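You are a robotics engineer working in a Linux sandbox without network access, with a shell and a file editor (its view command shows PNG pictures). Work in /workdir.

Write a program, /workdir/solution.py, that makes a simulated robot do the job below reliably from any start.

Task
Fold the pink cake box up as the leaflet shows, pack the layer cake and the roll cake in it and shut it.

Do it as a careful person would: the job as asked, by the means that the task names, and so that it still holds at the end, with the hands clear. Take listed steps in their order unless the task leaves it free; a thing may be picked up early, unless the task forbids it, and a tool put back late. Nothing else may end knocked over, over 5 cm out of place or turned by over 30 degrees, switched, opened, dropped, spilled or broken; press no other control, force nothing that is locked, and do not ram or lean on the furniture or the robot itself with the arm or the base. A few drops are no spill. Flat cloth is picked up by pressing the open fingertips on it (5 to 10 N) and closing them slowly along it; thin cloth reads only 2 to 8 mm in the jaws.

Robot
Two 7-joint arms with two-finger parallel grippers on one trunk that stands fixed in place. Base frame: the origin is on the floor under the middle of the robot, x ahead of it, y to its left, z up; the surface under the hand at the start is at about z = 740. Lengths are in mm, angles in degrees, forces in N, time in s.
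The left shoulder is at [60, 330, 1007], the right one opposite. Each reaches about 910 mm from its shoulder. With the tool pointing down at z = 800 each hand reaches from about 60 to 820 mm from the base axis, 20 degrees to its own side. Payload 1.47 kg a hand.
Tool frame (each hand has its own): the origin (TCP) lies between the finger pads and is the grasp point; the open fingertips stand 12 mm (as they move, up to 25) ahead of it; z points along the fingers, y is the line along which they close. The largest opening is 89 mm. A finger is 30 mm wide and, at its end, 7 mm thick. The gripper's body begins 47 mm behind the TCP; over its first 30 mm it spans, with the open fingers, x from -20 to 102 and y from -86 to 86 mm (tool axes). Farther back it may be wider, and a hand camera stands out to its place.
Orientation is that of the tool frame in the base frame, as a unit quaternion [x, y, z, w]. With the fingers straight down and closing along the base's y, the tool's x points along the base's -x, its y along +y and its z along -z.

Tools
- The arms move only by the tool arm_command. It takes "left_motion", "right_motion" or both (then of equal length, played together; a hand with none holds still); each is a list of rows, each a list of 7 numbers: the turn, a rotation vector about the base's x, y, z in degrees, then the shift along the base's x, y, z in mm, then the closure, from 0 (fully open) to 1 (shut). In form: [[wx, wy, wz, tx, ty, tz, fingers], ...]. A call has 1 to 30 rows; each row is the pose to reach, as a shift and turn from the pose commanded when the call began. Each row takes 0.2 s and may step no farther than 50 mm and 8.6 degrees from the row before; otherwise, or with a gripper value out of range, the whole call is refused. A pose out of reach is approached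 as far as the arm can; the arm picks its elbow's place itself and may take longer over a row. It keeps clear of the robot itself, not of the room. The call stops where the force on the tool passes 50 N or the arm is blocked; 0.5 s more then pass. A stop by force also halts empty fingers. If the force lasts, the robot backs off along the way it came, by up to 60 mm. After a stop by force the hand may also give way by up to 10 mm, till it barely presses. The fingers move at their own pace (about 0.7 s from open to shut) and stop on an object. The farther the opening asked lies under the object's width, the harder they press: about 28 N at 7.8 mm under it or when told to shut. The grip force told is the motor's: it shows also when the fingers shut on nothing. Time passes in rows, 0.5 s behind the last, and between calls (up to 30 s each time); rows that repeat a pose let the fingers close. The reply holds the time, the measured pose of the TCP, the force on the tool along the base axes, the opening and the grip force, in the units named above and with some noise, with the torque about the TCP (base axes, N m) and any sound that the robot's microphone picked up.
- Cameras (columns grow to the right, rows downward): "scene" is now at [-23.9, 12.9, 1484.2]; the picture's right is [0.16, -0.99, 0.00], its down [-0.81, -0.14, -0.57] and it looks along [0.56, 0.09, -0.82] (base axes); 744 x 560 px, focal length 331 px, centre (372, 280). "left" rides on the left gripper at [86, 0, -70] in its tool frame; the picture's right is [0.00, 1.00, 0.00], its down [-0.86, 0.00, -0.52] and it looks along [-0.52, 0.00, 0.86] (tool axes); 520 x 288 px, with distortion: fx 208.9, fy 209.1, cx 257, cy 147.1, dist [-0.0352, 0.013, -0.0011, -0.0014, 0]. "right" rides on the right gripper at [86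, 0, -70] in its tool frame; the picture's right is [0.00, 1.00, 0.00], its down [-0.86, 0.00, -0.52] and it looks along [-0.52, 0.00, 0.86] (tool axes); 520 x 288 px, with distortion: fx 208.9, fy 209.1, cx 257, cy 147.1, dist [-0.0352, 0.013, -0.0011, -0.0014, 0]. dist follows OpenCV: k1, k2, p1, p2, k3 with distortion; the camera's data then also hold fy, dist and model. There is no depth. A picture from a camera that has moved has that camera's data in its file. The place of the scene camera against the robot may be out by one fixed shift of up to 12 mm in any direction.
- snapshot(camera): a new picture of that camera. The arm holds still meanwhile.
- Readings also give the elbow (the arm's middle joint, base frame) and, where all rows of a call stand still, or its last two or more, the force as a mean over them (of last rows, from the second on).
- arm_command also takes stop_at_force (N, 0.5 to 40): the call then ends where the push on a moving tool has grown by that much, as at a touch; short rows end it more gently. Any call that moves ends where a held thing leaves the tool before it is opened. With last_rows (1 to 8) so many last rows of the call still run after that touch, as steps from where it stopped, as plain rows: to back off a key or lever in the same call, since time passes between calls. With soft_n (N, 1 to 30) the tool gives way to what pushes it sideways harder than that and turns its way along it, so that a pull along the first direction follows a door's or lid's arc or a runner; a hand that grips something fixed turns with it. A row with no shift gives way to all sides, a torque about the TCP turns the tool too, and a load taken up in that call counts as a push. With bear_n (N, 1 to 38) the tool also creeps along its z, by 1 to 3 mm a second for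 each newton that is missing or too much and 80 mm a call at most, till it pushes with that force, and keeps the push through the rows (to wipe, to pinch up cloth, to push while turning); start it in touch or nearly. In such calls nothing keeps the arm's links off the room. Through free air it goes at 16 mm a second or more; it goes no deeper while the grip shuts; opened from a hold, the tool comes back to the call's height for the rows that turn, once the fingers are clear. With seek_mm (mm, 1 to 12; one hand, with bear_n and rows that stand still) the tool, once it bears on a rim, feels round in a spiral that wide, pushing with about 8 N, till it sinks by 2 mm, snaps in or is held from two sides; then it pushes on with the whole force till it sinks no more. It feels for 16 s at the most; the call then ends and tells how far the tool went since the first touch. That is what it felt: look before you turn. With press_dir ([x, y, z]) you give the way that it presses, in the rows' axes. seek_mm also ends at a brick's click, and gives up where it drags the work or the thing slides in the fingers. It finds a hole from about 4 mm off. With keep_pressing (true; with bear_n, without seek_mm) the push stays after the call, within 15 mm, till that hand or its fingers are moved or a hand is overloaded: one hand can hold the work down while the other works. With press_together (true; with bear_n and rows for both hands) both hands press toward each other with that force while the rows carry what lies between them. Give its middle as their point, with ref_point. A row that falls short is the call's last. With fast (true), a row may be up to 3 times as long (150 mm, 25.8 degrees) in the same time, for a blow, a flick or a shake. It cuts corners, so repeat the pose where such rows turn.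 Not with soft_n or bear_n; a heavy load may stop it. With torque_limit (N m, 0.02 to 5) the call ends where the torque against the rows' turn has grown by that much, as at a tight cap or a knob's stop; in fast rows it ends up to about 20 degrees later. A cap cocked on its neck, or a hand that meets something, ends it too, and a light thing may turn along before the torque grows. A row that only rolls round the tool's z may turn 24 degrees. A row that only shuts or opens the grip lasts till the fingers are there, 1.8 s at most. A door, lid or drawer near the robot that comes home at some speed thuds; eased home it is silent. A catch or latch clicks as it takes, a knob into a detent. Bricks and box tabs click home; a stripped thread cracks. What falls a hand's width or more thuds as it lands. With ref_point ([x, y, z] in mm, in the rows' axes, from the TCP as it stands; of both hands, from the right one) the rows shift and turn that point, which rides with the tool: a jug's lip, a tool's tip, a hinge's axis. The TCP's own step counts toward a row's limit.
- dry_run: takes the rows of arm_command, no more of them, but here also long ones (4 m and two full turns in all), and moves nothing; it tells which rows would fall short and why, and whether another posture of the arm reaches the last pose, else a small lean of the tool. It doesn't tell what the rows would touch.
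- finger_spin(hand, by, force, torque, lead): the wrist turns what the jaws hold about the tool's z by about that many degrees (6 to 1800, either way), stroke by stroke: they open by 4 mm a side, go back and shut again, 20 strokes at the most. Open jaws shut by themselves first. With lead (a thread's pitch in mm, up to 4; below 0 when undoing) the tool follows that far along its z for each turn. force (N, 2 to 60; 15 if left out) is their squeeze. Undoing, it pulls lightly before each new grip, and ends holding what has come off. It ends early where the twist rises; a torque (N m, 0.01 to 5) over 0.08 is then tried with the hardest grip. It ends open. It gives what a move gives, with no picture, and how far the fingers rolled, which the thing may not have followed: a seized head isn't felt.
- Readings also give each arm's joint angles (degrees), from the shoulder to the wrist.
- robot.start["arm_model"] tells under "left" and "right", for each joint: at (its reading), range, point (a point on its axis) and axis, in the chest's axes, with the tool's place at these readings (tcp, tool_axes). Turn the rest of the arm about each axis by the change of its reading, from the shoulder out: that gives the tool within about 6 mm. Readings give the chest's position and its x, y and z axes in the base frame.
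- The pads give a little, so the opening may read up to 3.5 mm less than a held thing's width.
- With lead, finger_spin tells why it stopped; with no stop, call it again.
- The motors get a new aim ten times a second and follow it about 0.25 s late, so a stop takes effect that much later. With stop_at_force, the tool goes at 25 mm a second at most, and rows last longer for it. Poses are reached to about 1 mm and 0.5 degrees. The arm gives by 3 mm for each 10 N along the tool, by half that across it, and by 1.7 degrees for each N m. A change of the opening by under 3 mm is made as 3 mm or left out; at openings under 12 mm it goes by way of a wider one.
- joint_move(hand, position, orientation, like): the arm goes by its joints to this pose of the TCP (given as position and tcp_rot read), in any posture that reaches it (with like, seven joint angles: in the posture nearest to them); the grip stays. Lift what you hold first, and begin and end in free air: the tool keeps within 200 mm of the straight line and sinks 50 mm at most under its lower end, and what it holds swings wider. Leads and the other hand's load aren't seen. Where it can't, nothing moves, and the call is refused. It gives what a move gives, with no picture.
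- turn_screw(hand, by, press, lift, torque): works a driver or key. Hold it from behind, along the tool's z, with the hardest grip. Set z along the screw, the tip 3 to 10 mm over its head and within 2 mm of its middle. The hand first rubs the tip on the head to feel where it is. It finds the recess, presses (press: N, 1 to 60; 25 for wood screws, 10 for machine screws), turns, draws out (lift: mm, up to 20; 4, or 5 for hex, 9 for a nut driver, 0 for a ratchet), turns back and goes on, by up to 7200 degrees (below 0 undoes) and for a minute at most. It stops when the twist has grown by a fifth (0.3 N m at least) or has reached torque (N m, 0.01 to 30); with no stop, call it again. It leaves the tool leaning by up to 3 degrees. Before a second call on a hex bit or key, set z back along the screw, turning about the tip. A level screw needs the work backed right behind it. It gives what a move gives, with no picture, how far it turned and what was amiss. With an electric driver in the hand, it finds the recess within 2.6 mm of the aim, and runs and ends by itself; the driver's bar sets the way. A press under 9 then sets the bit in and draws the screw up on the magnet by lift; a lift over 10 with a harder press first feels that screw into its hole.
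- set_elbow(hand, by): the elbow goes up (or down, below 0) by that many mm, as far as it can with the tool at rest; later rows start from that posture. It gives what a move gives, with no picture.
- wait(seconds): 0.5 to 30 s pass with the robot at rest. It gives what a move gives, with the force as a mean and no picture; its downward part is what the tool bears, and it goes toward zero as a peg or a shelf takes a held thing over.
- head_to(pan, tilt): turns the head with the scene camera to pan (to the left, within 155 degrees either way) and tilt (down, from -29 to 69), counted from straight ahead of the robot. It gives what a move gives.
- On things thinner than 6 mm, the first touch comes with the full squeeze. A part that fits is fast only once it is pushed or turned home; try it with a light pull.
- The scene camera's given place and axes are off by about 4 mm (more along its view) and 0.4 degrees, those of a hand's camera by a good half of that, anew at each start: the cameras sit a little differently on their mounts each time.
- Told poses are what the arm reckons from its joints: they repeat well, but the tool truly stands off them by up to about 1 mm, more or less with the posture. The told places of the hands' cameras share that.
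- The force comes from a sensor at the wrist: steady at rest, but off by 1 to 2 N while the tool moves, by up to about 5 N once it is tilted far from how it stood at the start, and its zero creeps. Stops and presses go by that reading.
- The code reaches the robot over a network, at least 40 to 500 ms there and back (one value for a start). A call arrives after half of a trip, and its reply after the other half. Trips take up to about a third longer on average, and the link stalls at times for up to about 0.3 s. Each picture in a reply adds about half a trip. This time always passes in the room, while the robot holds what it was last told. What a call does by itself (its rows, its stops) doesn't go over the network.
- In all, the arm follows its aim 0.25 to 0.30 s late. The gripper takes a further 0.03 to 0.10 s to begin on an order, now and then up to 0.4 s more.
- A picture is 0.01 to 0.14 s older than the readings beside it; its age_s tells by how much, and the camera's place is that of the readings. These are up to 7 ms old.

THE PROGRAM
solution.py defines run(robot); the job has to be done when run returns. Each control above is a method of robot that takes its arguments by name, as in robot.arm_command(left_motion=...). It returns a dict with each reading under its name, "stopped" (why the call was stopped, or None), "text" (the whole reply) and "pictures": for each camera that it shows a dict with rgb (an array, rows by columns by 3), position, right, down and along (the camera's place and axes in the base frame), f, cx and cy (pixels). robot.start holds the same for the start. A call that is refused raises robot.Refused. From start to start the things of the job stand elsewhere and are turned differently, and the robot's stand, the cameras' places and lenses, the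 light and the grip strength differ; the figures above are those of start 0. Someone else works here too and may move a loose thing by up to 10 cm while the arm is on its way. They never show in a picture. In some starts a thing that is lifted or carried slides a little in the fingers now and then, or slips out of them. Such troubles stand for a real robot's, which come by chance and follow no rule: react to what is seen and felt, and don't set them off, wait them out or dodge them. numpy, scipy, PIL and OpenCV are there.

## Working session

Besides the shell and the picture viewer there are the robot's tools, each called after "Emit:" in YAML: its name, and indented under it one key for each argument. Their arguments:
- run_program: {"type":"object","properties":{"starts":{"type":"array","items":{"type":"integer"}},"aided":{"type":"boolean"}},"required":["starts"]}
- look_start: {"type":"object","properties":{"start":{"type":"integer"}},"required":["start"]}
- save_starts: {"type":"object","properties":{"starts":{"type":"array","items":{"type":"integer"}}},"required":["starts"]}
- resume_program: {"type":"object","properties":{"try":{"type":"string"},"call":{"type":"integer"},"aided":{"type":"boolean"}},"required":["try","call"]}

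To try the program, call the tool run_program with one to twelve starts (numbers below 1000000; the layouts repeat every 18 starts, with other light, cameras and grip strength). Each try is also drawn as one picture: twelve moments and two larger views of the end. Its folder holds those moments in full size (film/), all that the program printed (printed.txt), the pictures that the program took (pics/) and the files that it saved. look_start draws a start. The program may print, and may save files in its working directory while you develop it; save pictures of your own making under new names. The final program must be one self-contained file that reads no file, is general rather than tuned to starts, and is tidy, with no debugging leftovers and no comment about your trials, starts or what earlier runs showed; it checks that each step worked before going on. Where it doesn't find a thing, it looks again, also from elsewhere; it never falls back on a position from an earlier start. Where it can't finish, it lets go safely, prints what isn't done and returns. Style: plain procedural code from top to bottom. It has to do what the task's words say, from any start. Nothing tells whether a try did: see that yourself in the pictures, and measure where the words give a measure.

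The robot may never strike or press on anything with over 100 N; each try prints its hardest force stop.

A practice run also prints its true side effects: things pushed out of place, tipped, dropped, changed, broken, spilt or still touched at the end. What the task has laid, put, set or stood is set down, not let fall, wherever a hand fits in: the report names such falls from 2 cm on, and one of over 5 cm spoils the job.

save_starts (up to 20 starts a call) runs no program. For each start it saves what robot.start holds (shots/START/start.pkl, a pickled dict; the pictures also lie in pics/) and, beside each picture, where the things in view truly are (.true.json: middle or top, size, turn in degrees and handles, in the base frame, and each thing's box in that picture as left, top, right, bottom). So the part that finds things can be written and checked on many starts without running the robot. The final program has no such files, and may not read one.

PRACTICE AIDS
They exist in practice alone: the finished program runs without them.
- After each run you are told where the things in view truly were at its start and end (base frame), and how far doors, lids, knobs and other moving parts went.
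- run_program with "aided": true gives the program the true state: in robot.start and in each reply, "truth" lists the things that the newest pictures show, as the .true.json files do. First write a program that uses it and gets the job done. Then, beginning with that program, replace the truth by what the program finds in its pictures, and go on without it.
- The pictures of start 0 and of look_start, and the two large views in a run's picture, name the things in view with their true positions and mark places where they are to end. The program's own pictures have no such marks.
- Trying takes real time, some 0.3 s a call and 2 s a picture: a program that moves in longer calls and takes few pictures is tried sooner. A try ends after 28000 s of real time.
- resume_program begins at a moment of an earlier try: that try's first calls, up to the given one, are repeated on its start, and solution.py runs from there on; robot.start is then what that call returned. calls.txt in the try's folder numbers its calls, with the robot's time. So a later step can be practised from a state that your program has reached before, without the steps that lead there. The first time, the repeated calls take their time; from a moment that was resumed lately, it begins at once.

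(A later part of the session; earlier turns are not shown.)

```bash
cd /workdir && cat src/c_eyes.py src/d_find.py
```

```text
# ---------------------------------------------------------------- seeing

FINE = 3
WOOD = vec(0.26, -0.36)


def wood_hue(hues):
    wood = WOOD
    for _ in range(4):
        alike = hues[np.linalg.norm(hues - wood, axis=2) < 0.17]
        wood = np.median(alike, axis=0) if len(alike) > 400 else wood
    return wood


def develop(picture, woods):
    """A picture freed of distortion, with how much each pixel looks like each thing (-1 to 1).

    The table's hue in all pictures of this camera so far (woods) tells its colour cast.
    """
    K = vec((picture['f'], 0, picture['cx']), (0, picture.get('fy', picture['f']), picture['cy']), (0, 0, 1))
    rgb = cv2.undistort(picture['rgb'], K, vec(*picture.get('dist', (0, 0, 0, 0, 0))))
    light = np.log(cv2.GaussianBlur(rgb.astype(np.float32), (0, 0), 0.8) + 4)
    hues = light[..., ::2] - light[..., 1:2]
    woods.append(wood_hue(hues[::3, ::3]))
    red, blue = np.moveaxis(np.float32(hues + WOOD - np.median(woods, axis=0)), 2, 0)
    lit = (light[..., 0] - 3.8) / 0.3
    likeness = {
        'card': [(blue + 0.13) / 0.2, (red + 0.6 * blue - 0.12) / 0.1, (0.55 - red + blue) / 0.2, (0.68 - red) / 0.15, lit],
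        'wood': [(red - blue - 0.24) / 0.12, lit + 1],
        'layer cake': [(red + blue - 0.78) / 0.25, (blue - 0.04) / 0.1],
        'roll cake': [(-red - 0.6 * blue - 0.24) / 0.12, (-0.25 - blue) / 0.15]}
    view = {name: np.clip(np.min(tests, axis=0), -1, 1) for name, tests in likeness.items()}
    for name in CAKE_HEIGHT:
        # A cake tells neither for nor against the box, nor glare for or against a cake.
        view['card'] = np.maximum(view['card'], np.minimum(view[name], 0))
        view[name] = np.maximum(view[name], np.clip((light[..., 1] - 4.85) / 0.2, -1, 0))
    view.update(K=K, eye=vec(*picture['position']), axes=np.column_stack([picture['right'], picture['down'], picture['along']]))
    return view


def project(view, points):
    local = (points - view['eye']) @ view['axes']
    return (local[..., :2] / np.maximum(local[..., 2:], 10)) @ view['K'][:2, :2] + view['K'][:2, 2]


def sample(view, thing, points):
    pixels = project(view, points).astype(np.float32)
    return cv2.remap(view[thing], pixels[..., 0], pixels[..., 1], cv2.INTER_LINEAR, borderValue=0)


def cover_counter(view, thing, faces):
    """A function that sums the likeness under the silhouette of faces near the given ones."""
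    pixels = project(view, np.vstack(faces))
    size = view[thing].shape[::-1]
    low = np.clip(pixels.min(0) - 45, 0, np.subtract(size, 2)).astype(int)
    high = np.clip(pixels.max(0) + 45, low + 2, size).astype(int)
    patch = cv2.resize(view[thing][low[1]:high[1], low[0]:high[0]], None, fx=FINE, fy=FINE)
    ends = np.cumsum([len(face) for face in faces])[:-1]

    def cover(faces):
        corners = (project(view, np.vstack(faces)) - low + 0.5) * FINE - 0.5
        mask = np.zeros(patch.shape, np.uint8)
        for outline in np.split(np.int32(np.round(np.clip(corners, -2e4, 2e4) * 16)), ends):
            cv2.fillPoly(mask, [outline], 1, shift=4)
        count = cv2.countNonZero(mask)
        return cv2.mean(patch, mask)[0] * count / FINE ** 2, count / FINE ** 2
    return cover


def climb(worth, start, steps, halvings=5):
    """Pattern search for the highest worth, along single and paired directions."""
    best, top = vec(*start), worth(vec(*start))
    single = np.diag(vec(*steps))
    paired = [single[i] + s * single[j] for i in range(min(3, len(best))) for j in range(i + 1, len(best)) for s in (1, -1)]
    for scale in 0.5 ** np.arange(halvings + 1):
        for sweep in range(12):
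            before = top
            for direction in list(single) + (paired if sweep else []):
                for sign in (scale, -scale):
                    while (value := worth(best + sign * direction)) > top:
                        best, top = best + sign * direction, value
            if sweep and top - before < 0.5:
                break
    return best


def fit(view, thing, shape, start, steps, pull=0):
    """Fits shape(numbers) to the view; also tells the likeness under its silhouette, summed and as a mean."""
    cover = cover_counter(view, thing, shape(vec(*start)))
    best = climb(lambda numbers: cover(shape(numbers))[0] - np.sum(pull * np.abs(numbers - start)), start, steps)
    worth, pixels = cover(shape(best))
    return best, worth, worth / max(pixels, 1)


def search(view, thing, spots, guess, span, swing_by):
    """The (x, y, yaw) near a guess at which most of these spots have the thing's colour."""
    shifts = np.mgrid[-span[0]:span[0] + 1:8, -span[1]:span[1] + 1:8, 0:1].reshape(3, -1).T + vec(*guess[:2], 0)
    found = []
    for yaw in guess[2] + np.arange(-swing_by, swing_by + 1, 6):
        worth = sample(view, thing, shifts[:, None] + spots @ turn(yaw).T).sum(1)
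        found.append((worth.max(), *shifts[worth.argmax(), :2], yaw))
    return vec(*max(found)[1:])


# ---------------------------------------------------------------- finding things

CAKE_HEIGHT = {'layer cake': 34, 'roll cake': 35}
CAKE_SIZE, BOARD_SIZE, BOARD_HEIGHT = vec(140, 42), vec(180, 100), 12
WELL_SEEN = 0.2


def photograph(camera):
    view = develop(state['robot'].snapshot(camera=camera)['pictures'][camera], state['woods'].setdefault(camera, []))
    if camera == 'scene':
        correct(view, state['correction'])
    else:
        for thing in ('card', 'wood'):
            view[thing][165:, 225:295] = view[thing][225:, 190:330] = view[thing][250:] = 0
    return view


def correct(view, correction):
    view['eye'], view['axes'] = view['eye'] + correction[:3], turn(correction[3]) @ view['axes']
    return view


def card_spots(folds):
    return np.vstack([face + k * (face.mean(0) - face) for face in box_faces((0, 0, 0), folds) for k in (0.15, 0.5)])


def box_in(view, expected, span=120, swing_by=30):
    """The box's pose and folds in a view, and how well it fills its silhouette.

    The named folds are tried both as expected and as they were before; the latter must fit clearly better to win.
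    """
    names = list(expected)

    def folds(angles):
        return {**state['folds'], **dict(zip(names, angles))}

    def best_fit(angles):
        poses = [search(view, 'card', card_spots(folds(angles)), state['pose'], (span, span), swing_by), state['pose']]
        return max((fit(view, 'card', lambda numbers: box_faces(numbers[:3], folds(numbers[3:])), np.r_[pose, angles],
                        [6, 6, 2] + [16] * len(names), vec(0, 0, 0, *[0.2] * len(names))) for pose in poses),
                   key=lambda result: result[1])
    found = best_fit(list(expected.values()))
    before = best_fit([state['folds'].get(name, 0) for name in names]) if names else found
    numbers, _, filled = before if before[1] > found[1] + 60 else found
    return numbers[:3], folds(numbers[3:]), filled


def look(expected=(), span=120, swing_by=30):
    """Updates the box's pose, and the folds that are expected to have changed."""
    for _ in range(2):
        pose, folds, filled = box_in(photograph('scene'), dict(expected), span, swing_by)
        if filled > WELL_SEEN:
            state['pose'], state['folds'] = pose, folds
            return
        stand_aside()
        span, swing_by = 280, 90
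    raise RuntimeError('the box is not to be seen')


def table_edge(view, near):
    """The x of the table's front edge, where the wood ends."""
    xs, ys = np.arange(180, near[0] - 40), near[1] + np.arange(-280, 280, 4)
    points = np.stack(np.broadcast_arrays(xs[:, None], ys, TABLE), -1)
    wood = np.where(sample(view, 'card', points) > -0.5, 0, sample(view, 'wood', points))
    return xs[np.argmin(np.cumsum(wood.sum(1)))] + 3


def survey():
    """Measures the flat blank and the table's edge with a hand camera, and corrects the scene camera by it.

    Two views from opposite sides cancel the errors of the hand camera's mount.
    """
    s, poses, edges = 1 if state['pose'][1] > 40 else -1, [], []
    above = (*state['pose'][:2], 0)
    for way in (1, -1):
        play({s: [waypoint((30, 0, 240), down(), 0, above), waypoint((30, way * 15, 240), down(90 * way, 6), 0, above)]}, hold=2)
        view = photograph(HAND[s])
        poses.append(box_in(view, {})[0])
        edges.append(table_edge(view, poses[-1]))
    park(s)
    if np.linalg.norm(poses[0] - poses[1]) > 20:
        raise RuntimeError('the two views of the blank disagree')
    # Glare can hide the wood near the edge, which only ever makes the edge seem farther.
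    state['pose'], state['edge'] = np.mean(poses, 0), min(np.mean(edges), min(edges) + 4)
    state['correction'] = np.zeros(4)
    view, faces = photograph('scene'), box_faces(state['pose'], {})
    cover = cover_counter(view, 'card', faces)

    def worth(c):
        return cover([(face - view['eye'] - c[:3]) @ turn(c[3]) + view['eye'] for face in faces])[0] - 0.2 * abs(c[2])
    state['correction'] = climb(worth, np.zeros(4), (4, 4, 4, 0.3))


def cake_faces(name, place):
    """The coloured faces of a cake at (x, y, height of its underside, yaw)."""
    if name == 'layer cake':
        half, section = 67, vec((-19.5, 31), (-19.5, 34), (19.5, 34), (19.5, 31))
    else:
        half, section = 69, vec(*[(21 * c, 17.5 + 17.5 * n) for c, n in map(cos_sin, range(0, 360, 30))])
    ends = [np.c_[np.full(len(section), end), section] @ turn(place[3]).T + place[:3] for end in (-half, half)]
    return ends + [vec(ends[0][i - 1], ends[0][i], ends[1][i], ends[1][i - 1]) for i in range(len(section))]


def cake_in(view, name, guess, span, rise=0):
    """Where the view shows the cake near the guess, or None. With rise, its height is fitted too."""
    spots = np.mgrid[-60:61:20, -12:13:12, 0:1].reshape(3, -1).T + vec(0, 0, guess[2] + CAKE_HEIGHT[name] - 3)
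    x, y, yaw = search(view, name, spots, guess[[0, 1, 3]], span, 90)
    place, _, filled = fit(view, name, lambda p: cake_faces(name, p), (x, y, guess[2], yaw), (4, 4, rise, 3))
    return place if filled > WELL_SEEN else None


def find_cake(name):
    """Looks over the whole table with the scene camera, then with the hands' cameras."""
    stand_aside()
    guess = vec(600, 0, TABLE + BOARD_HEIGHT, 0)
    place = cake_in(photograph('scene'), name, guess, (350, 650))
    for s in HAND:
        if place is None:
            play({s: [(vec(520, s * 400, 1080), down(0, 25), 0)]}, hold=2)
            place = cake_in(photograph(HAND[s]), name, guess, (350, 650))
    if place is None:
        raise RuntimeError('the %s is not to be seen' % name)
    return place


def gap(points, place, size):
    """Least distance from the points to a rectangle at (x, y, height, yaw); below 0 inside it."""
    out = np.abs((points[:, :2] - place[:2]) @ turn(place[3])[:2, :2]) - size / 2
    return np.min(np.linalg.norm(np.maximum(out, 0), axis=1) + np.minimum(out.max(1), 0))


def area(u_from, u_to, v_from, v_to):
    return np.mgrid[u_from:u_to:30j, v_from:v_to:50j].reshape(2, -1).T


BLANK = np.vstack([np.linspace(panel[3][i - 1], panel[3][i], 12) for panel in PANELS.values() for i in range(len(panel[3]))])


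def placed(points, pose):
    return points @ turn(pose[2])[:2, :2].T + pose[:2]


def in_box_frame(point):
    return (point[:2] - state['pose'][:2]) @ turn(state['pose'][2])[:2, :2]


def room(pose, card=BLANK, hands=BLANK):
    """How far the card keeps from the boards, and the hands' low reach from the cakes on them."""
    return min(min(gap(placed(card, pose), board, BOARD_SIZE), gap(placed(hands, pose), board, CAKE_SIZE))
               for board in state['boards'].values())


def roomy_pose(xs, y, leeway, card=BLANK, hands=BLANK):
    """A square pose with room to work in, at the farthest of these x and as near to y as can be."""
    return max((vec(x, y + aside, 0) for x in xs for aside in range(-leeway, leeway + 1, 6)),
               key=lambda pose: min(room(pose, card, hands), 22) + 0.03 * pose[0] - 0.1 * abs(pose[1] - y))
```

```bash
cd /workdir && sed -i "/^    say(/d" src/e_steps.py && grep -n "say(" src/*.py; cat build.sh; ./build.sh False; python3 -c "import ast;ast.parse(open('solution.py').read())"
```

```text
src/dev.py:99:def say(w, s=1, names=None):
#!/bin/bash
cd /workdir/src; cat a_geom.py b_arm.py c_eyes.py d_find.py e_steps.py f_run.py > ../solution.py
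if [ -n "$1" ]; then cat dev.py >> ../solution.py; echo "USE_TRUTH = $1" >> ../solution.py; fi
if [ -n "$2" ]; then cat ../$2 >> ../solution.py; fi
cd ..; python3 -c "exec(open('solution.py').read())"
```

Emit:
run_program:
  starts: [0,1,2,4,5,8]
  aided: true

```text
start 0: the program ran to its end; ended at 108 s after 70 calls; force stops 0; side effects: none; picture: runs/076_start0/film.png
truly, at the start (base frame, mm): pink cake box middle [434.0, 80.0, 741.0], turned -120.0 degrees; layer cake middle [655.0, 398.0, 769.0], turned -51.0 degrees; pink cake box inside top [438.0, 78.0, 742.0], turned -120.0 degrees; roll cake middle [618.0, -226.0, 769.0], turned 132.0 degrees; pink cake box left front ear middle [416.0, 231.0, 741.0], turned to -0.0 degrees (shut 90.0, open 0.0); pink cake box left inner wall middle [528.0, 242.0, 741.0], turned to 0.0 degrees (shut 90.0, open 0.0); pink cake box left wall top middle [512.0, 216.0, 741.0], turned to 0.0 degrees (shut 90.0, open 0.0); pink cake box left outer wall middle [497.0, 188.0, 741.0], turned to 0.0 degrees (shut 90.0, open 0.0); pink cake box front wall middle [354.0, 126.0, 741.0], turned to 0.0 degrees (shut 90.0, open 0.0); pink cake box left back ear middle [574.0, 140.0, 741.0], turned to 0.0 degrees (shut 90.0, open 0.0); black work board middle [655.0, 398.0, 746.0], turned -51.0 degrees; pink cake box back wall middle [514.0, 34.0, 741.0], turned to -0.0 degrees (shut 90.0, open 0.0); pink cake box left lid wing middle [650.0, 82.0, 741.0], turned to 0.0 degrees (shut 90.0, open 0.0); pink cake box right front ear middle [295.0, 20.0, 741.0], turned to -0.0 degrees (shut 90.0, open 0.0); bread plate middle [470.0, -950.0, 795.0], turned 0.0 degrees; pink cake box right outer wall middle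 [372.0, -28.0, 741.0], turned to 0.0 degrees (shut 90.0, open 0.0)
truly, at the end (base frame, mm): pink cake box middle [421.0, 116.0, 741.0], turned -119.0 degrees; layer cake middle [655.0, 398.0, 769.0], turned -51.0 degrees; pink cake box inside top [425.0, 114.0, 742.0], turned -119.0 degrees; roll cake middle [618.0, -226.0, 769.0], turned 132.0 degrees; pink cake box left front ear middle [399.0, 266.0, 741.0], turned to 0.0 degrees (shut 90.0, open 0.0); pink cake box left inner wall middle [511.0, 280.0, 741.0], turned to 0.0 degrees (shut 90.0, open 0.0); pink cake box left wall top middle [496.0, 253.0, 741.0], turned to 0.0 degrees (shut 90.0, open 0.0); pink cake box left outer wall middle [481.0, 225.0, 741.0], turned to 0.0 degrees (shut 90.0, open 0.0); pink cake box front wall middle [340.0, 160.0, 741.0], turned to 0.1 degrees (shut 90.0, open 0.0); black work board middle [655.0, 398.0, 746.0], turned -51.0 degrees; pink cake box left back ear middle [559.0, 179.0, 741.0], turned to 0.0 degrees (shut 90.0, open 0.0)
truly, parts that move: pink cake box left front ear turns from 90 (shut) to 0 (open) degrees: -0 at the start, -0 to -0 on the way, 0 at the end; pink cake box left inner wall turns from 90 (shut) to 0 (open) degrees: 0 at the start, 0 to 0 on the way, 0 at the end; pink cake box left wall top turns from 90 (shut) to 0 (open) degrees: 0 at the start, 0 to 0 on the way, 0 at the end; pink cake box left outer wall turns from 90 (shut) to 0 (open) degrees: 0 at the start, 0 to 0 on the way, 0 at the end; pink cake box front wall turns from 90 (shut) to 0 (open) degrees: 0 at the start, 0 to 0.1 on the way, 0.1 at the end; pink cake box left back ear turns from 90 (shut) to 0 (open) degrees: 0 at the start, 0 to 0 on the way, 0 at the end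; pink cake box back wall turns from 90 (shut) to 0 (open) degrees: -0 at the start, -0 to 0.1 on the way, 0 at the end; pink cake box left lid wing turns from 90 (shut) to 0 (open) degrees: 0 at the start, 0 to 0.1 on the way, 0.1 at the end
Trouble while trying to raise the front wall: it found no way there; nothing moved
Trouble while trying to raise the front wall: it found no way there; nothing moved
Trouble while trying to raise the front wall: it found no way there; nothing moved
Not done: could not raise the front wall (it did not work in 3 tries); the steps after it are left undone.

start 1: the program ran to its end; ended at 756 s after 299 calls; force stops 0; side effects: none; picture: runs/076_start1/film.png
truly, at the start (base frame, mm): pink cake box middle [550.0, -13.0, 741.0], turned -92.0 degrees; layer cake middle [731.0, 365.0, 769.0], turned -19.0 degrees; pink cake box inside top [554.0, -13.0, 742.0], turned -92.0 degrees; roll cake middle [679.0, -310.0, 769.0], turned -159.0 degrees
truly, at the end (base frame, mm): pink cake box middle [527.0, 0.0, 741.0], turned -88.0 degrees; layer cake middle [568.0, 6.0, 759.0], turned -88.0 degrees; pink cake box inside top [531.0, 0.0, 742.0], turned -88.0 degrees; roll cake middle [511.0, 7.0, 759.0], turned -87.0 degrees
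truly, parts that move: pink cake box left front ear turns from 90 (shut) to 0 (open) degrees: -0 at the start, -12.1 to 164.1 on the way, 89.6 at the end; pink cake box left inner wall turns from 90 (shut) to 0 (open) degrees: 0 at the start, 0 to 105.8 on the way, 90.5 at the end; pink cake box right inner wall turns from 90 (shut) to 0 (open) degrees: 0 at the start, 0 to 106.1 on the way, 89.7 at the end; pink cake box right front ear turns from 90 (shut) to 0 (open) degrees: -0 at the start, -12.1 to 166.5 on the way, 89.6 at the end; pink cake box right wall top turns from 90 (shut) to 0 (open) degrees: 0 at the start, -0.1 to 102.9 on the way, 89.6 at the end; pink cake box back wall turns from 90 (shut) to 0 (open) degrees: -0 at the start, -1.6 to 91.6 on the way, 89.3 at the end; pink cake box left outer wall turns from 90 (shut) to 0 (open) degrees: 0 at the start, -0.9 to 90.4 on the way, 89.5 at the end; pink cake box left back ear turns from 90 (shut) to 0 (open) degrees: 0 at the start, -1.1 to 162.1 on the way, 89.6 at the end
Trouble while trying to shut the lid: a hand fell short of its pose
Trouble while trying to shut the lid: a hand fell short of its pose
Trouble while trying to shut the lid: a hand fell short of its pose
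Not done: could not shut the lid (it did not work in 3 tries); the steps after it are left undone.

start 2: the program ran to its end; ended at 751 s after 276 calls; force stops 1, the hardest at 54 N; side effects: none; picture: runs/076_start2/film.png
truly, at the start (base frame, mm): pink cake box middle [411.0, 98.0, 741.0], turned -60.0 degrees; layer cake middle [604.0, 328.0, 771.0], turned 33.0 degrees; pink cake box inside top [414.0, 100.0, 742.0], turned -60.0 degrees; roll cake middle [608.0, -270.0, 769.0], turned -143.0 degrees; pink cake box left lid wing middle [516.0, 287.0, 741.0], turned to -0.0 degrees (shut 90.0, open 0.0); black work board middle [604.0, 328.0, 748.0], turned 33.0 degrees; pink cake box left back ear middle [428.0, 249.0, 741.0], turned to 0.0 degrees (shut 90.0, open 0.0); pink cake box lid middle [570.0, 191.0, 741.0], turned to -0.1 degrees (shut 90.0, open 0.0); pink cake box tuck flap middle [646.0, 236.0, 741.0], turned to -0.1 degrees (shut 90.0, open 0.0); pink cake box back wall middle [491.0, 145.0, 741.0], turned to 0.0 degrees (shut 90.0, open 0.0); pink cake box left wall top middle [332.0, 233.0, 741.0], turned to 0.0 degrees (shut 90.0, open 0.0); pink cake box left outer wall middle [348.0, 206.0, 741.0], turned to 0.0 degrees (shut 90.0, open 0.0); pink cake box left inner wall middle [316.0, 259.0, 741.0], turned to 0.0 degrees (shut 90.0, open 0.0); pink cake box right lid wing middle [627.0, 98.0, 741.0], turned to 0.0 degrees (shut 90.0, open 0.0); pink cake box left front ear middle [271.0, 157.0, 741.0], turned to 0.0 degrees (shut 90.0, open 0.0); pink cake box right back ear middle [551.0, 39.0, 741.0], turned to -0.0 degrees (shut 90.0, open 0.0)
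truly, at the end (base frame, mm): pink cake box middle [441.0, 4.0, 741.0], turned -90.0 degrees; layer cake middle [481.0, 4.0, 759.0], turned -91.0 degrees; pink cake box inside top [445.0, 4.0, 742.0], turned -90.0 degrees; roll cake middle [420.0, 6.0, 759.0], turned -90.0 degrees; black work board middle [604.0, 326.0, 746.0], turned 33.0 degrees; pink cake box left wall top middle [441.0, 98.0, 799.0], turned to 88.7 degrees (shut 90.0, open 0.0); pink cake box right wall top middle [440.0, -90.0, 799.0], turned to 89.4 degrees (shut 90.0, open 0.0); red work board middle [608.0, -270.0, 746.0], turned -143.0 degrees; pink cake box left inner wall middle [441.0, 95.0, 770.0], turned to 90.5 degrees (shut 90.0, open 0.0); pink cake box right outer wall middle [440.0, -92.0, 770.0], turned to 89.5 degrees (shut 90.0, open 0.0); pink cake box right inner wall middle [440.0, -87.0, 770.0], turned to 89.9 degrees (shut 90.0, open 0.0)
truly, parts that move: pink cake box left lid wing turns from 90 (shut) to 0 (open) degrees: -0 at the start, -2.2 to 163 on the way, 97.2 at the end; pink cake box left back ear turns from 90 (shut) to 0 (open) degrees: 0 at the start, -1.2 to 160.3 on the way, 89.6 at the end; pink cake box lid turns from 90 (shut) to 0 (open) degrees: -0.1 at the start, -5.9 to 65.7 on the way, 41.4 at the end; pink cake box tuck flap turns from 90 (shut) to 0 (open) degrees: -0.1 at the start, -0.1 to 104 on the way, 53.2 at the end; pink cake box back wall turns from 90 (shut) to 0 (open) degrees: 0 at the start, -1.7 to 91.6 on the way, 91.3 at the end; pink cake box left wall top turns from 90 (shut) to 0 (open) degrees: 0 at the start, -1.5 to 103.5 on the way, 88.7 at the end; pink cake box left outer wall turns from 90 (shut) to 0 (open) degrees: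 0 at the start, -1.1 to 90.5 on the way, 89.5 at the end; pink cake box left inner wall turns from 90 (shut) to 0 (open) degrees: 0 at the start, -1.5 to 107.5 on the way, 90.5 at the end
Trouble while trying to shut the lid: stopped in row 9 (right hand): the force on the tool passed its limit at 54 N (the readings are from after the stop); the commanded 
The box is folded, packed and shut.

start 4: the program ran to its end; ended at 776 s after 263 calls; force stops 0; side effects: none; picture: runs/076_start4/film.png
truly, at the start (base frame, mm): pink cake box middle [562.0, -28.0, 741.0], turned -108.0 degrees; layer cake middle [671.0, 388.0, 769.0], turned -150.0 degrees; pink cake box inside top [566.0, -29.0, 742.0], turned -108.0 degrees; roll cake middle [711.0, -298.0, 769.0], turned -155.0 degrees; pink cake box left front ear middle [513.0, 116.0, 741.0], turned to -0.0 degrees (shut 90.0, open 0.0); pink cake box front wall middle [474.0, 1.0, 741.0], turned to 0.0 degrees (shut 90.0, open 0.0); pink cake box left outer wall middle [601.0, 91.0, 741.0], turned to 0.0 degrees (shut 90.0, open 0.0); pink cake box left wall top middle [610.0, 121.0, 741.0], turned to 0.0 degrees (shut 90.0, open 0.0); pink cake box left inner wall middle [620.0, 150.0, 741.0], turned to 0.0 degrees (shut 90.0, open 0.0); pink cake box right front ear middle [438.0, -115.0, 741.0], turned to -0.0 degrees (shut 90.0, open 0.0); pink cake box left back ear middle [686.0, 60.0, 741.0], turned to 0.0 degrees (shut 90.0, open 0.0); pink cake box back wall middle [650.0, -57.0, 741.0], turned to -0.0 degrees (shut 90.0, open 0.0); pink cake box right outer wall middle [523.0, -147.0, 741.0], turned to 0.0 degrees (shut 90.0, open 0.0); pink cake box right wall top middle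 [513.0, -176.0, 741.0], turned to 0.0 degrees (shut 90.0, open 0.0); black work board middle [671.0, 388.0, 746.0], turned -150.0 degrees
truly, at the end (base frame, mm): layer cake middle [561.0, 4.0, 759.0], turned 93.0 degrees; pink cake box right wall top middle [526.0, -95.0, 799.0], turned to 88.4 degrees (shut 90.0, open 0.0); pink cake box left wall top middle [515.0, 93.0, 799.0], turned to 88.8 degrees (shut 90.0, open 0.0); pink cake box right outer wall middle [527.0, -97.0, 770.0], turned to 89.5 degrees (shut 90.0, open 0.0); pink cake box right inner wall middle [526.0, -92.0, 771.0], turned to 90.9 degrees (shut 90.0, open 0.0); pink cake box right lid wing middle [525.0, -85.0, 775.0], turned to 98.0 degrees (shut 90.0, open 0.0); pink cake box lid middle [522.0, -1.0, 797.0], turned to 91.5 degrees (shut 90.0, open 0.0); red work board middle [711.0, -298.0, 746.0], turned -155.0 degrees; black work board middle [671.0, 388.0, 746.0], turned -150.0 degrees; pink cake box front wall middle [457.0, -5.0, 770.0], turned to 90.0 degrees (shut 90.0, open 0.0); pink cake box back wall middle [584.0, 3.0, 770.0], turned to 90.4 degrees (shut 90.0, open 0.0)
truly, parts that move: pink cake box left front ear turns from 90 (shut) to 0 (open) degrees: -0 at the start, -13.2 to 164.6 on the way, 89.6 at the end; pink cake box front wall turns from 90 (shut) to 0 (open) degrees: 0 at the start, 0 to 144.3 on the way, 90 at the end; pink cake box left outer wall turns from 90 (shut) to 0 (open) degrees: 0 at the start, -0.7 to 90.5 on the way, 89.5 at the end; pink cake box left wall top turns from 90 (shut) to 0 (open) degrees: 0 at the start, -0.1 to 102.6 on the way, 88.8 at the end; pink cake box left inner wall turns from 90 (shut) to 0 (open) degrees: 0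 at the start, 0 to 106.9 on the way, 90.5 at the end; pink cake box right front ear turns from 90 (shut) to 0 (open) degrees: -0 at the start, -13.2 to 164 on the way, 89.6 at the end; pink cake box left back ear turns from 90 (shut) to 0 (open) degrees: 0 at the start, -1.2 to 163.4 on the way, 89.6 at the end; pink cake box back wall turns from 90 (shut) to 0 (open) degrees: -0 at the start, -1.6 to 91.6 on the way, 90.4 at the end
The box is folded, packed and shut.

start 5: the program ran to its end; ended at 820 s after 303 calls; force stops 1, the hardest at 50 N; side effects: none; picture: runs/076_start5/film.png
truly, at the start (base frame, mm): pink cake box middle [459.0, 7.0, 741.0], turned -99.0 degrees; layer cake middle [595.0, 325.0, 769.0], turned 129.0 degrees; pink cake box inside top [463.0, 6.0, 742.0], turned -99.0 degrees; roll cake middle [640.0, -354.0, 769.0], turned 159.0 degrees; pink cake box right front ear middle [350.0, -100.0, 741.0], turned to -0.0 degrees (shut 90.0, open 0.0); pink cake box right wall top middle [435.0, -148.0, 741.0], turned to 0.0 degrees (shut 90.0, open 0.0); pink cake box right outer wall middle [439.0, -117.0, 741.0], turned to 0.0 degrees (shut 90.0, open 0.0); pink cake box right inner wall middle [430.0, -178.0, 741.0], turned to 0.0 degrees (shut 90.0, open 0.0); pink cake box left front ear middle [388.0, 141.0, 741.0], turned to -0.0 degrees (shut 90.0, open 0.0); pink cake box left inner wall middle [488.0, 192.0, 741.0], turned to 0.0 degrees (shut 90.0, open 0.0); pink cake box left wall top middle [483.0, 161.0, 741.0], turned to 0.0 degrees (shut 90.0, open 0.0); pink cake box left outer wall middle [478.0, 130.0, 741.0], turned to 0.0 degrees (shut 90.0, open 0.0); pink cake box front wall middle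 [368.0, 21.0, 741.0], turned to 0.0 degrees (shut 90.0, open 0.0); pink cake box right back ear middle [530.0, -128.0, 741.0], turned to 0.0 degrees (shut 90.0, open 0.0); pink cake box left back ear middle [567.0, 113.0, 741.0], turned to 0.0 degrees (shut 90.0, open 0.0); pink cake box back wall middle [550.0, -8.0, 741.0], turned to -0.0 degrees (shut 90.0, open 0.0)
truly, at the end (base frame, mm): pink cake box middle [457.0, -14.0, 741.0], turned -87.0 degrees; layer cake middle [495.0, -9.0, 759.0], turned 91.0 degrees; roll cake middle [438.0, -12.0, 759.0], turned -87.0 degrees; pink cake box right lid wing middle [459.0, -97.0, 816.0], turned to 100.4 degrees (shut 90.0, open 0.0); pink cake box right wall top middle [463.0, -107.0, 799.0], turned to 88.6 degrees (shut 90.0, open 0.0); pink cake box left wall top middle [451.0, 80.0, 799.0], turned to 88.5 degrees (shut 90.0, open 0.0); pink cake box right outer wall middle [463.0, -110.0, 770.0], turned to 89.5 degrees (shut 90.0, open 0.0); pink cake box tuck flap middle [390.0, -18.0, 872.0], turned to 19.6 degrees (shut 90.0, open 0.0); black work board middle [595.0, 324.0, 746.0], turned 129.0 degrees; pink cake box lid middle [468.0, -13.0, 833.0], turned to 57.0 degrees (shut 90.0, open 0.0); pink cake box front wall middle [393.0, -17.0, 770.0], turned to 89.5 degrees (shut 90.0, open 0.0); red work board middle [640.0, -353.0, 746.0], turned 159.0 degrees; pink cake box back wall middle [520.0, -10.0, 770.0], turned to 90.2 degrees (shut 90.0, open 0.0)
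truly, parts that move: pink cake box right front ear turns from 90 (shut) to 0 (open) degrees: -0 at the start, -13.9 to 165.1 on the way, 89.6 at the end; pink cake box right wall top turns from 90 (shut) to 0 (open) degrees: 0 at the start, -0.2 to 103.1 on the way, 88.6 at the end; pink cake box right outer wall turns from 90 (shut) to 0 (open) degrees: 0 at the start, 0 to 90.4 on the way, 89.5 at the end; pink cake box right inner wall turns from 90 (shut) to 0 (open) degrees: 0 at the start, 0 to 106.8 on the way, 90.7 at the end; pink cake box left front ear turns from 90 (shut) to 0 (open) degrees: -0 at the start, -13.9 to 162.7 on the way, 89.6 at the end; pink cake box left inner wall turns from 90 (shut) to 0 (open) degrees: 0 at the start, -13 to 106.9 on the way, 90.8 at the end; pink cake box left wall top turns from 90 (shut) to 0 (open) degrees: 0 at the start, -15.5 to 103.6 on the way, 88.5 at the end; pink cake box left outer wall turns from 90 (shut) to 0 (open) degrees: 0 at the start, -0.6 to 90.5 on the way, 89.5 at the end
Trouble while trying to fold the left wall: stopped in row 15 (left hand): the force on the tool passed its limit at 50 N (the readings are from after the stop); the comm
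The box is folded, packed and shut.

start 8: the program ran to its end; ended at 848 s after 320 calls; force stops 1, the hardest at 50 N; side effects: none; picture: runs/076_start8/film.png
truly, at the start (base frame, mm): pink cake box middle [504.0, -22.0, 741.0], turned -111.0 degrees; layer cake middle [657.0, 383.0, 769.0], turned -27.0 degrees; pink cake box inside top [507.0, -23.0, 742.0], turned -111.0 degrees; roll cake middle [612.0, -313.0, 769.0], turned -51.0 degrees; pink cake box left front ear middle [461.0, 124.0, 741.0], turned to -0.0 degrees (shut 90.0, open 0.0); pink cake box front wall middle [417.0, 11.0, 741.0], turned to 0.0 degrees (shut 90.0, open 0.0); pink cake box left outer wall middle [548.0, 95.0, 741.0], turned to 0.0 degrees (shut 90.0, open 0.0); pink cake box left wall top middle [559.0, 124.0, 741.0], turned to 0.0 degrees (shut 90.0, open 0.0); pink cake box left inner wall middle [570.0, 153.0, 741.0], turned to 0.0 degrees (shut 90.0, open 0.0); pink cake box right front ear middle [375.0, -104.0, 741.0], turned to -0.0 degrees (shut 90.0, open 0.0); pink cake box left back ear middle [632.0, 60.0, 741.0], turned to 0.0 degrees (shut 90.0, open 0.0); pink cake box right outer wall middle [459.0, -139.0, 741.0], turned to 0.0 degrees (shut 90.0, open 0.0); pink cake box back wall middle [590.0, -55.0, 741.0], turned to -0.0 degrees (shut 90.0, open 0.0); pink cake box right wall top middle [448.0, -168.0, 741.0], turned to 0.0 degrees (shut 90.0, open 0.0)
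truly, at the end (base frame, mm): pink cake box middle [453.0, 1.0, 741.0], turned -89.0 degrees; layer cake middle [493.0, 2.0, 759.0], turned -89.0 degrees; roll cake middle [432.0, 0.0, 759.0], turned -88.0 degrees; red work board middle [612.0, -313.0, 746.0], turned -51.0 degrees; pink cake box left wall top middle [452.0, 95.0, 799.0], turned to 88.4 degrees (shut 90.0, open 0.0); pink cake box right wall top middle [454.0, -92.0, 799.0], turned to 89.8 degrees (shut 90.0, open 0.0); black work board middle [657.0, 383.0, 746.0], turned -27.0 degrees; pink cake box left inner wall middle [452.0, 92.0, 771.0], turned to 90.9 degrees (shut 90.0, open 0.0); pink cake box right outer wall middle [454.0, -95.0, 770.0], turned to 89.5 degrees (shut 90.0, open 0.0)
truly, parts that move: pink cake box left front ear turns from 90 (shut) to 0 (open) degrees: -0 at the start, -14.3 to 171.2 on the way, 89.6 at the end; pink cake box front wall turns from 90 (shut) to 0 (open) degrees: 0 at the start, 0 to 144.8 on the way, 89.6 at the end; pink cake box left outer wall turns from 90 (shut) to 0 (open) degrees: 0 at the start, -1.1 to 90.5 on the way, 89.5 at the end; pink cake box left wall top turns from 90 (shut) to 0 (open) degrees: 0 at the start, -16.6 to 101.5 on the way, 88.4 at the end; pink cake box left inner wall turns from 90 (shut) to 0 (open) degrees: 0 at the start, -12.2 to 106.6 on the way, 90.9 at the end; pink cake box right front ear turns from 90 (shut) to 0 (open) degrees: -0 at the start, -14.3 to 162.6 on the way, 89.6 at the end; pink cake box left back ear turns from 90 (shut) to 0 (open) degrees: 0 at the start, -1.1 to 163.6 on the way, 89.6 at the end; pink cake box right outer wall turns from 90 (shut) to 0 (open) degrees: 0 at the start, 0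 to 90.4 on the way, 89.5 at the end
Trouble while trying to push the layer cake back: there is no room for the fingers before the layer cake
Trouble while trying to shut the lid: stopped in row 9 (right hand): the force on the tool passed its limit at 50 N (the readings are from after the stop); the commanded 
The box is folded, packed and shut.
```

```bash
cd /workdir && cat runs/076_start0/dev.txt | cut -c1-200; for s in 1 2 4 5 8; do echo == $s; awk '/push the layer/||/pack the/||/shut the/||/stop/||/short/||/Trouble/||/grip/||/back  *\[/' runs/076_start$s/dev.txt | cut -c1-330; done
```

```text
   8 find the things [434.  80. -30.] err [ 9.5  0.4 -0.2] 
     survey [ 0.9  0.9 -0.2] edge 301.0 corr [-5.9  1.4 -4.1 -0.1]
  27 measure the blank [434.  80. -30.] err [ 1.1  0.9 -0.3] 
      scene layer [655. 398. 752. -51.] err [ 0.5 -5.2  0.   0.8]
      scene roll  [ 618. -226.  752.  132.] err [-2.4 -0.2  0.   0.3]
  45 drag the blank to  [407.  99. -29.] err [ 1.1  0.6 -0.2] 
Trouble while trying to raise the front wall: it found no way there; nothing moved
  68 raise the front wa [411. 104. -29.] err [ 2.1  0.6 -0.1] front=0/-1
Trouble while trying to raise the front wall: it found no way there; nothing moved
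  86 raise the front wa [417. 110. -29.] err [0.6 0.2 0.1] front=0/-0
Trouble while trying to raise the front wall: it found no way there; nothing moved
 104 raise the front wa [421. 116. -29.] err [1.7 0.1 0.2] front=0/-1
Not done: could not raise the front wall (it did not work in 3 tries); the steps after it are left undone.
== 1
 448 move the box back [513.   0.   0.] err [-2.3  0.8  0.3] back=nan/90
      grip 2.5 at 36.5/35.3 tips 22.7 (shut 22)
 585 pack the layer cak [509.   1.   0.] err [-1.2  0.7  0.5] 
 602 push the layer cak [520.   0.   1.] err [-1.   1.3  0.6] 
 617 push the layer cak [524.   0.   2.] err [ 1.   1.5 -0.4] 
 633 push the layer cak [524.   0.   2.] err [4.8 1.3 0.9] 
      grip 2.1 at 37.1/36.0 tips 25.2 (shut 23)
 674 pack the roll cake [524.   0.   2.] err [3.3 1.7 0.6] 
   [short] shut the lid arm_command ['right hand out of reach, approached as far as the arm can: row 9 (row 9: the arm is stretched; short by 10.0 mm and 0.0 degrees)'] [[642.0, -2.0, 1024.0]]
Trouble while trying to shut the lid: a hand fell short of its pose
 699 shut the lid [527.   0.   2.] err [-1.6  1.7  0.5] lid=nan/8 tuck=nan/36 back=nan/84
   [short] shut the lid arm_command ['right hand out of reach, approached as far as the arm can: row 15 (row 15: the arm is stretched; short by 8.0 mm and 0.0 degrees)'] [[642.0, -2.0, 1025.0]]
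Trouble while trying to shut the lid: a hand fell short of its pose
 726 shut the lid [527.   0.   2.] err [-1.4  1.7  0.6] lid=nan/8 tuck=nan/36 back=nan/84
   [short] shut the lid arm_command ['right hand out of reach, approached as far as the arm can: row 15 (row 15: the arm is stretched; short by 9.0 mm and 0.0 degrees)'] [[642.0, -0.0, 1024.0]]
Trouble while trying to shut the lid: a hand fell short of its pose
 750 shut the lid [527.   0.   2.] err [-1.6  1.7  0.5] lid=nan/8 tuck=nan/36 back=nan/84
Not done: could not shut the lid (it did not work in 3 tries); the steps after it are left undone.
== 2
 492 move the box back [450.   0.   0.] err [-2.4  1.7  0.8] back=nan/90
      grip 3.4 at 36.5/35.3 tips 21.2 (shut 20)
 648 pack the layer cak [443.   1.   1.] err [-0.9  1.6 -0.4] 
 663 push the layer cak [445.   3.   0.] err [-1.2  1.1  0.3] 
      grip 2.6 at 36.9/36.0 tips 25.2 (shut 23)
 707 pack the roll cake [445.   3.   0.] err [-1.2  1.1  0.3] 
   [stop] shut the lid stopped in row 9 (right hand): the force on the tool passed its limit at 54 N (the readings are from after the
Trouble while trying to shut the lid: stopped in row 9 (right hand): the force on the tool passed its limit at 54 N (the readings are from after the stop); the commanded pose is now the measured one
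 750 shut the lid [441.   4.   0.] err [-1.2  0.9 -0.2] lid=nan/90 tuck=nan/90 back=nan/89
== 4
 481 move the box back [514.   0.   0.] err [-2.5  0.   0.2] back=nan/90
      grip 3.7 at 36.0/35.3 tips 20.9 (shut 20)
 634 pack the layer cak [505.   1.   1.] err [-2.  -0.2 -0.3] 
 651 push the layer cak [522.   0.   3.] err [-0.8  0.1  0.5] 
 667 push the layer cak [523.   0.   3.] err [-1.9  0.1  0.5] 
      grip 2.6 at 36.7/36.0 tips 24.7 (shut 20)
 714 pack the roll cake [523.   0.   3.] err [-1.9 -0.3  0.5] 
 775 shut the lid [523.   0.   3.] err [-2.7 -0.3  0.3] lid=92/96 tuck=nan/81 back=nan/88
== 5
   [stop] lift the lid stopped in row 7 (right hand): the held thing left the tool; the commanded pose is now the measured one
   [stop] fold the left wall stopped in row 2 (left hand): the held thing left the tool; the commanded pose is now the measured one
   [stop] fold the left wall stopped in row 15 (left hand): the force on the tool passed its limit at 50 N (the readings are from after the
Trouble while trying to fold the left wall: stopped in row 15 (left hand): the force on the tool passed its limit at 50 N (the readings are from after the stop); the commanded pose is now the measured one
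 568 move the box back [450.  -3.   0.] err [ 2.2  1.7 -0.5] back=nan/89
      grip 3.3 at 36.4/35.3 tips 21.1 (shut 21)
 707 pack the layer cak [451.  -5.  -2.] err [-0.4  1.1 -0.4] 
 722 push the layer cak [459.  -5.  -4.] err [-0.4  0.3 -0.4] 
      grip 2.2 at 37.2/36.0 tips 25.5 (shut 22)
 764 pack the roll cake [459.  -5.  -4.] err [-1.3  0.5 -0.6] 
 819 shut the lid [457. -14.   3.] err [ 1.8  0.5 -0.2] lid=57/90 tuck=20/83 back=nan/91
== 8
   [stop] fold the left wall stopped in row 2 (left hand): the held thing left the tool; the commanded pose is now the measured one
 539 move the box back [451.   2.   0.] err [-4.4 -1.4  0.1] back=nan/90
      grip 3.0 at 36.7/35.3 tips 21.1 (shut 18)
 708 pack the layer cak [431.   3.   0.] err [-2.9 -2.4  0. ] 
Trouble while trying to push the layer cake back: there is no room for the fingers before the layer cake
 732 push the layer cak [415.   2.  -1.] err [-2.6 -1.8  0.9] 
 748 push the layer cak [451.   2.   0.] err [-1.9 -2.   1.2] 
 763 push the layer cak [451.   2.   0.] err [-1.9 -2.   1.2] 
      grip 2.0 at 37.1/36.0 tips 25.3 (shut 21)
 804 pack the roll cake [451.   2.   0.] err [-1.9 -2.2  1.2] 
   [stop] shut the lid stopped in row 9 (right hand): the force on the tool passed its limit at 50 N (the readings are from after the
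Trouble while trying to shut the lid: stopped in row 9 (right hand): the force on the tool passed its limit at 50 N (the readings are from after the stop); the commanded pose is now the measured one
 847 shut the lid [453.   1.   1.] err [-1.6 -1.8 -0.5] lid=nan/90 tuck=nan/82 back=nan/90
```

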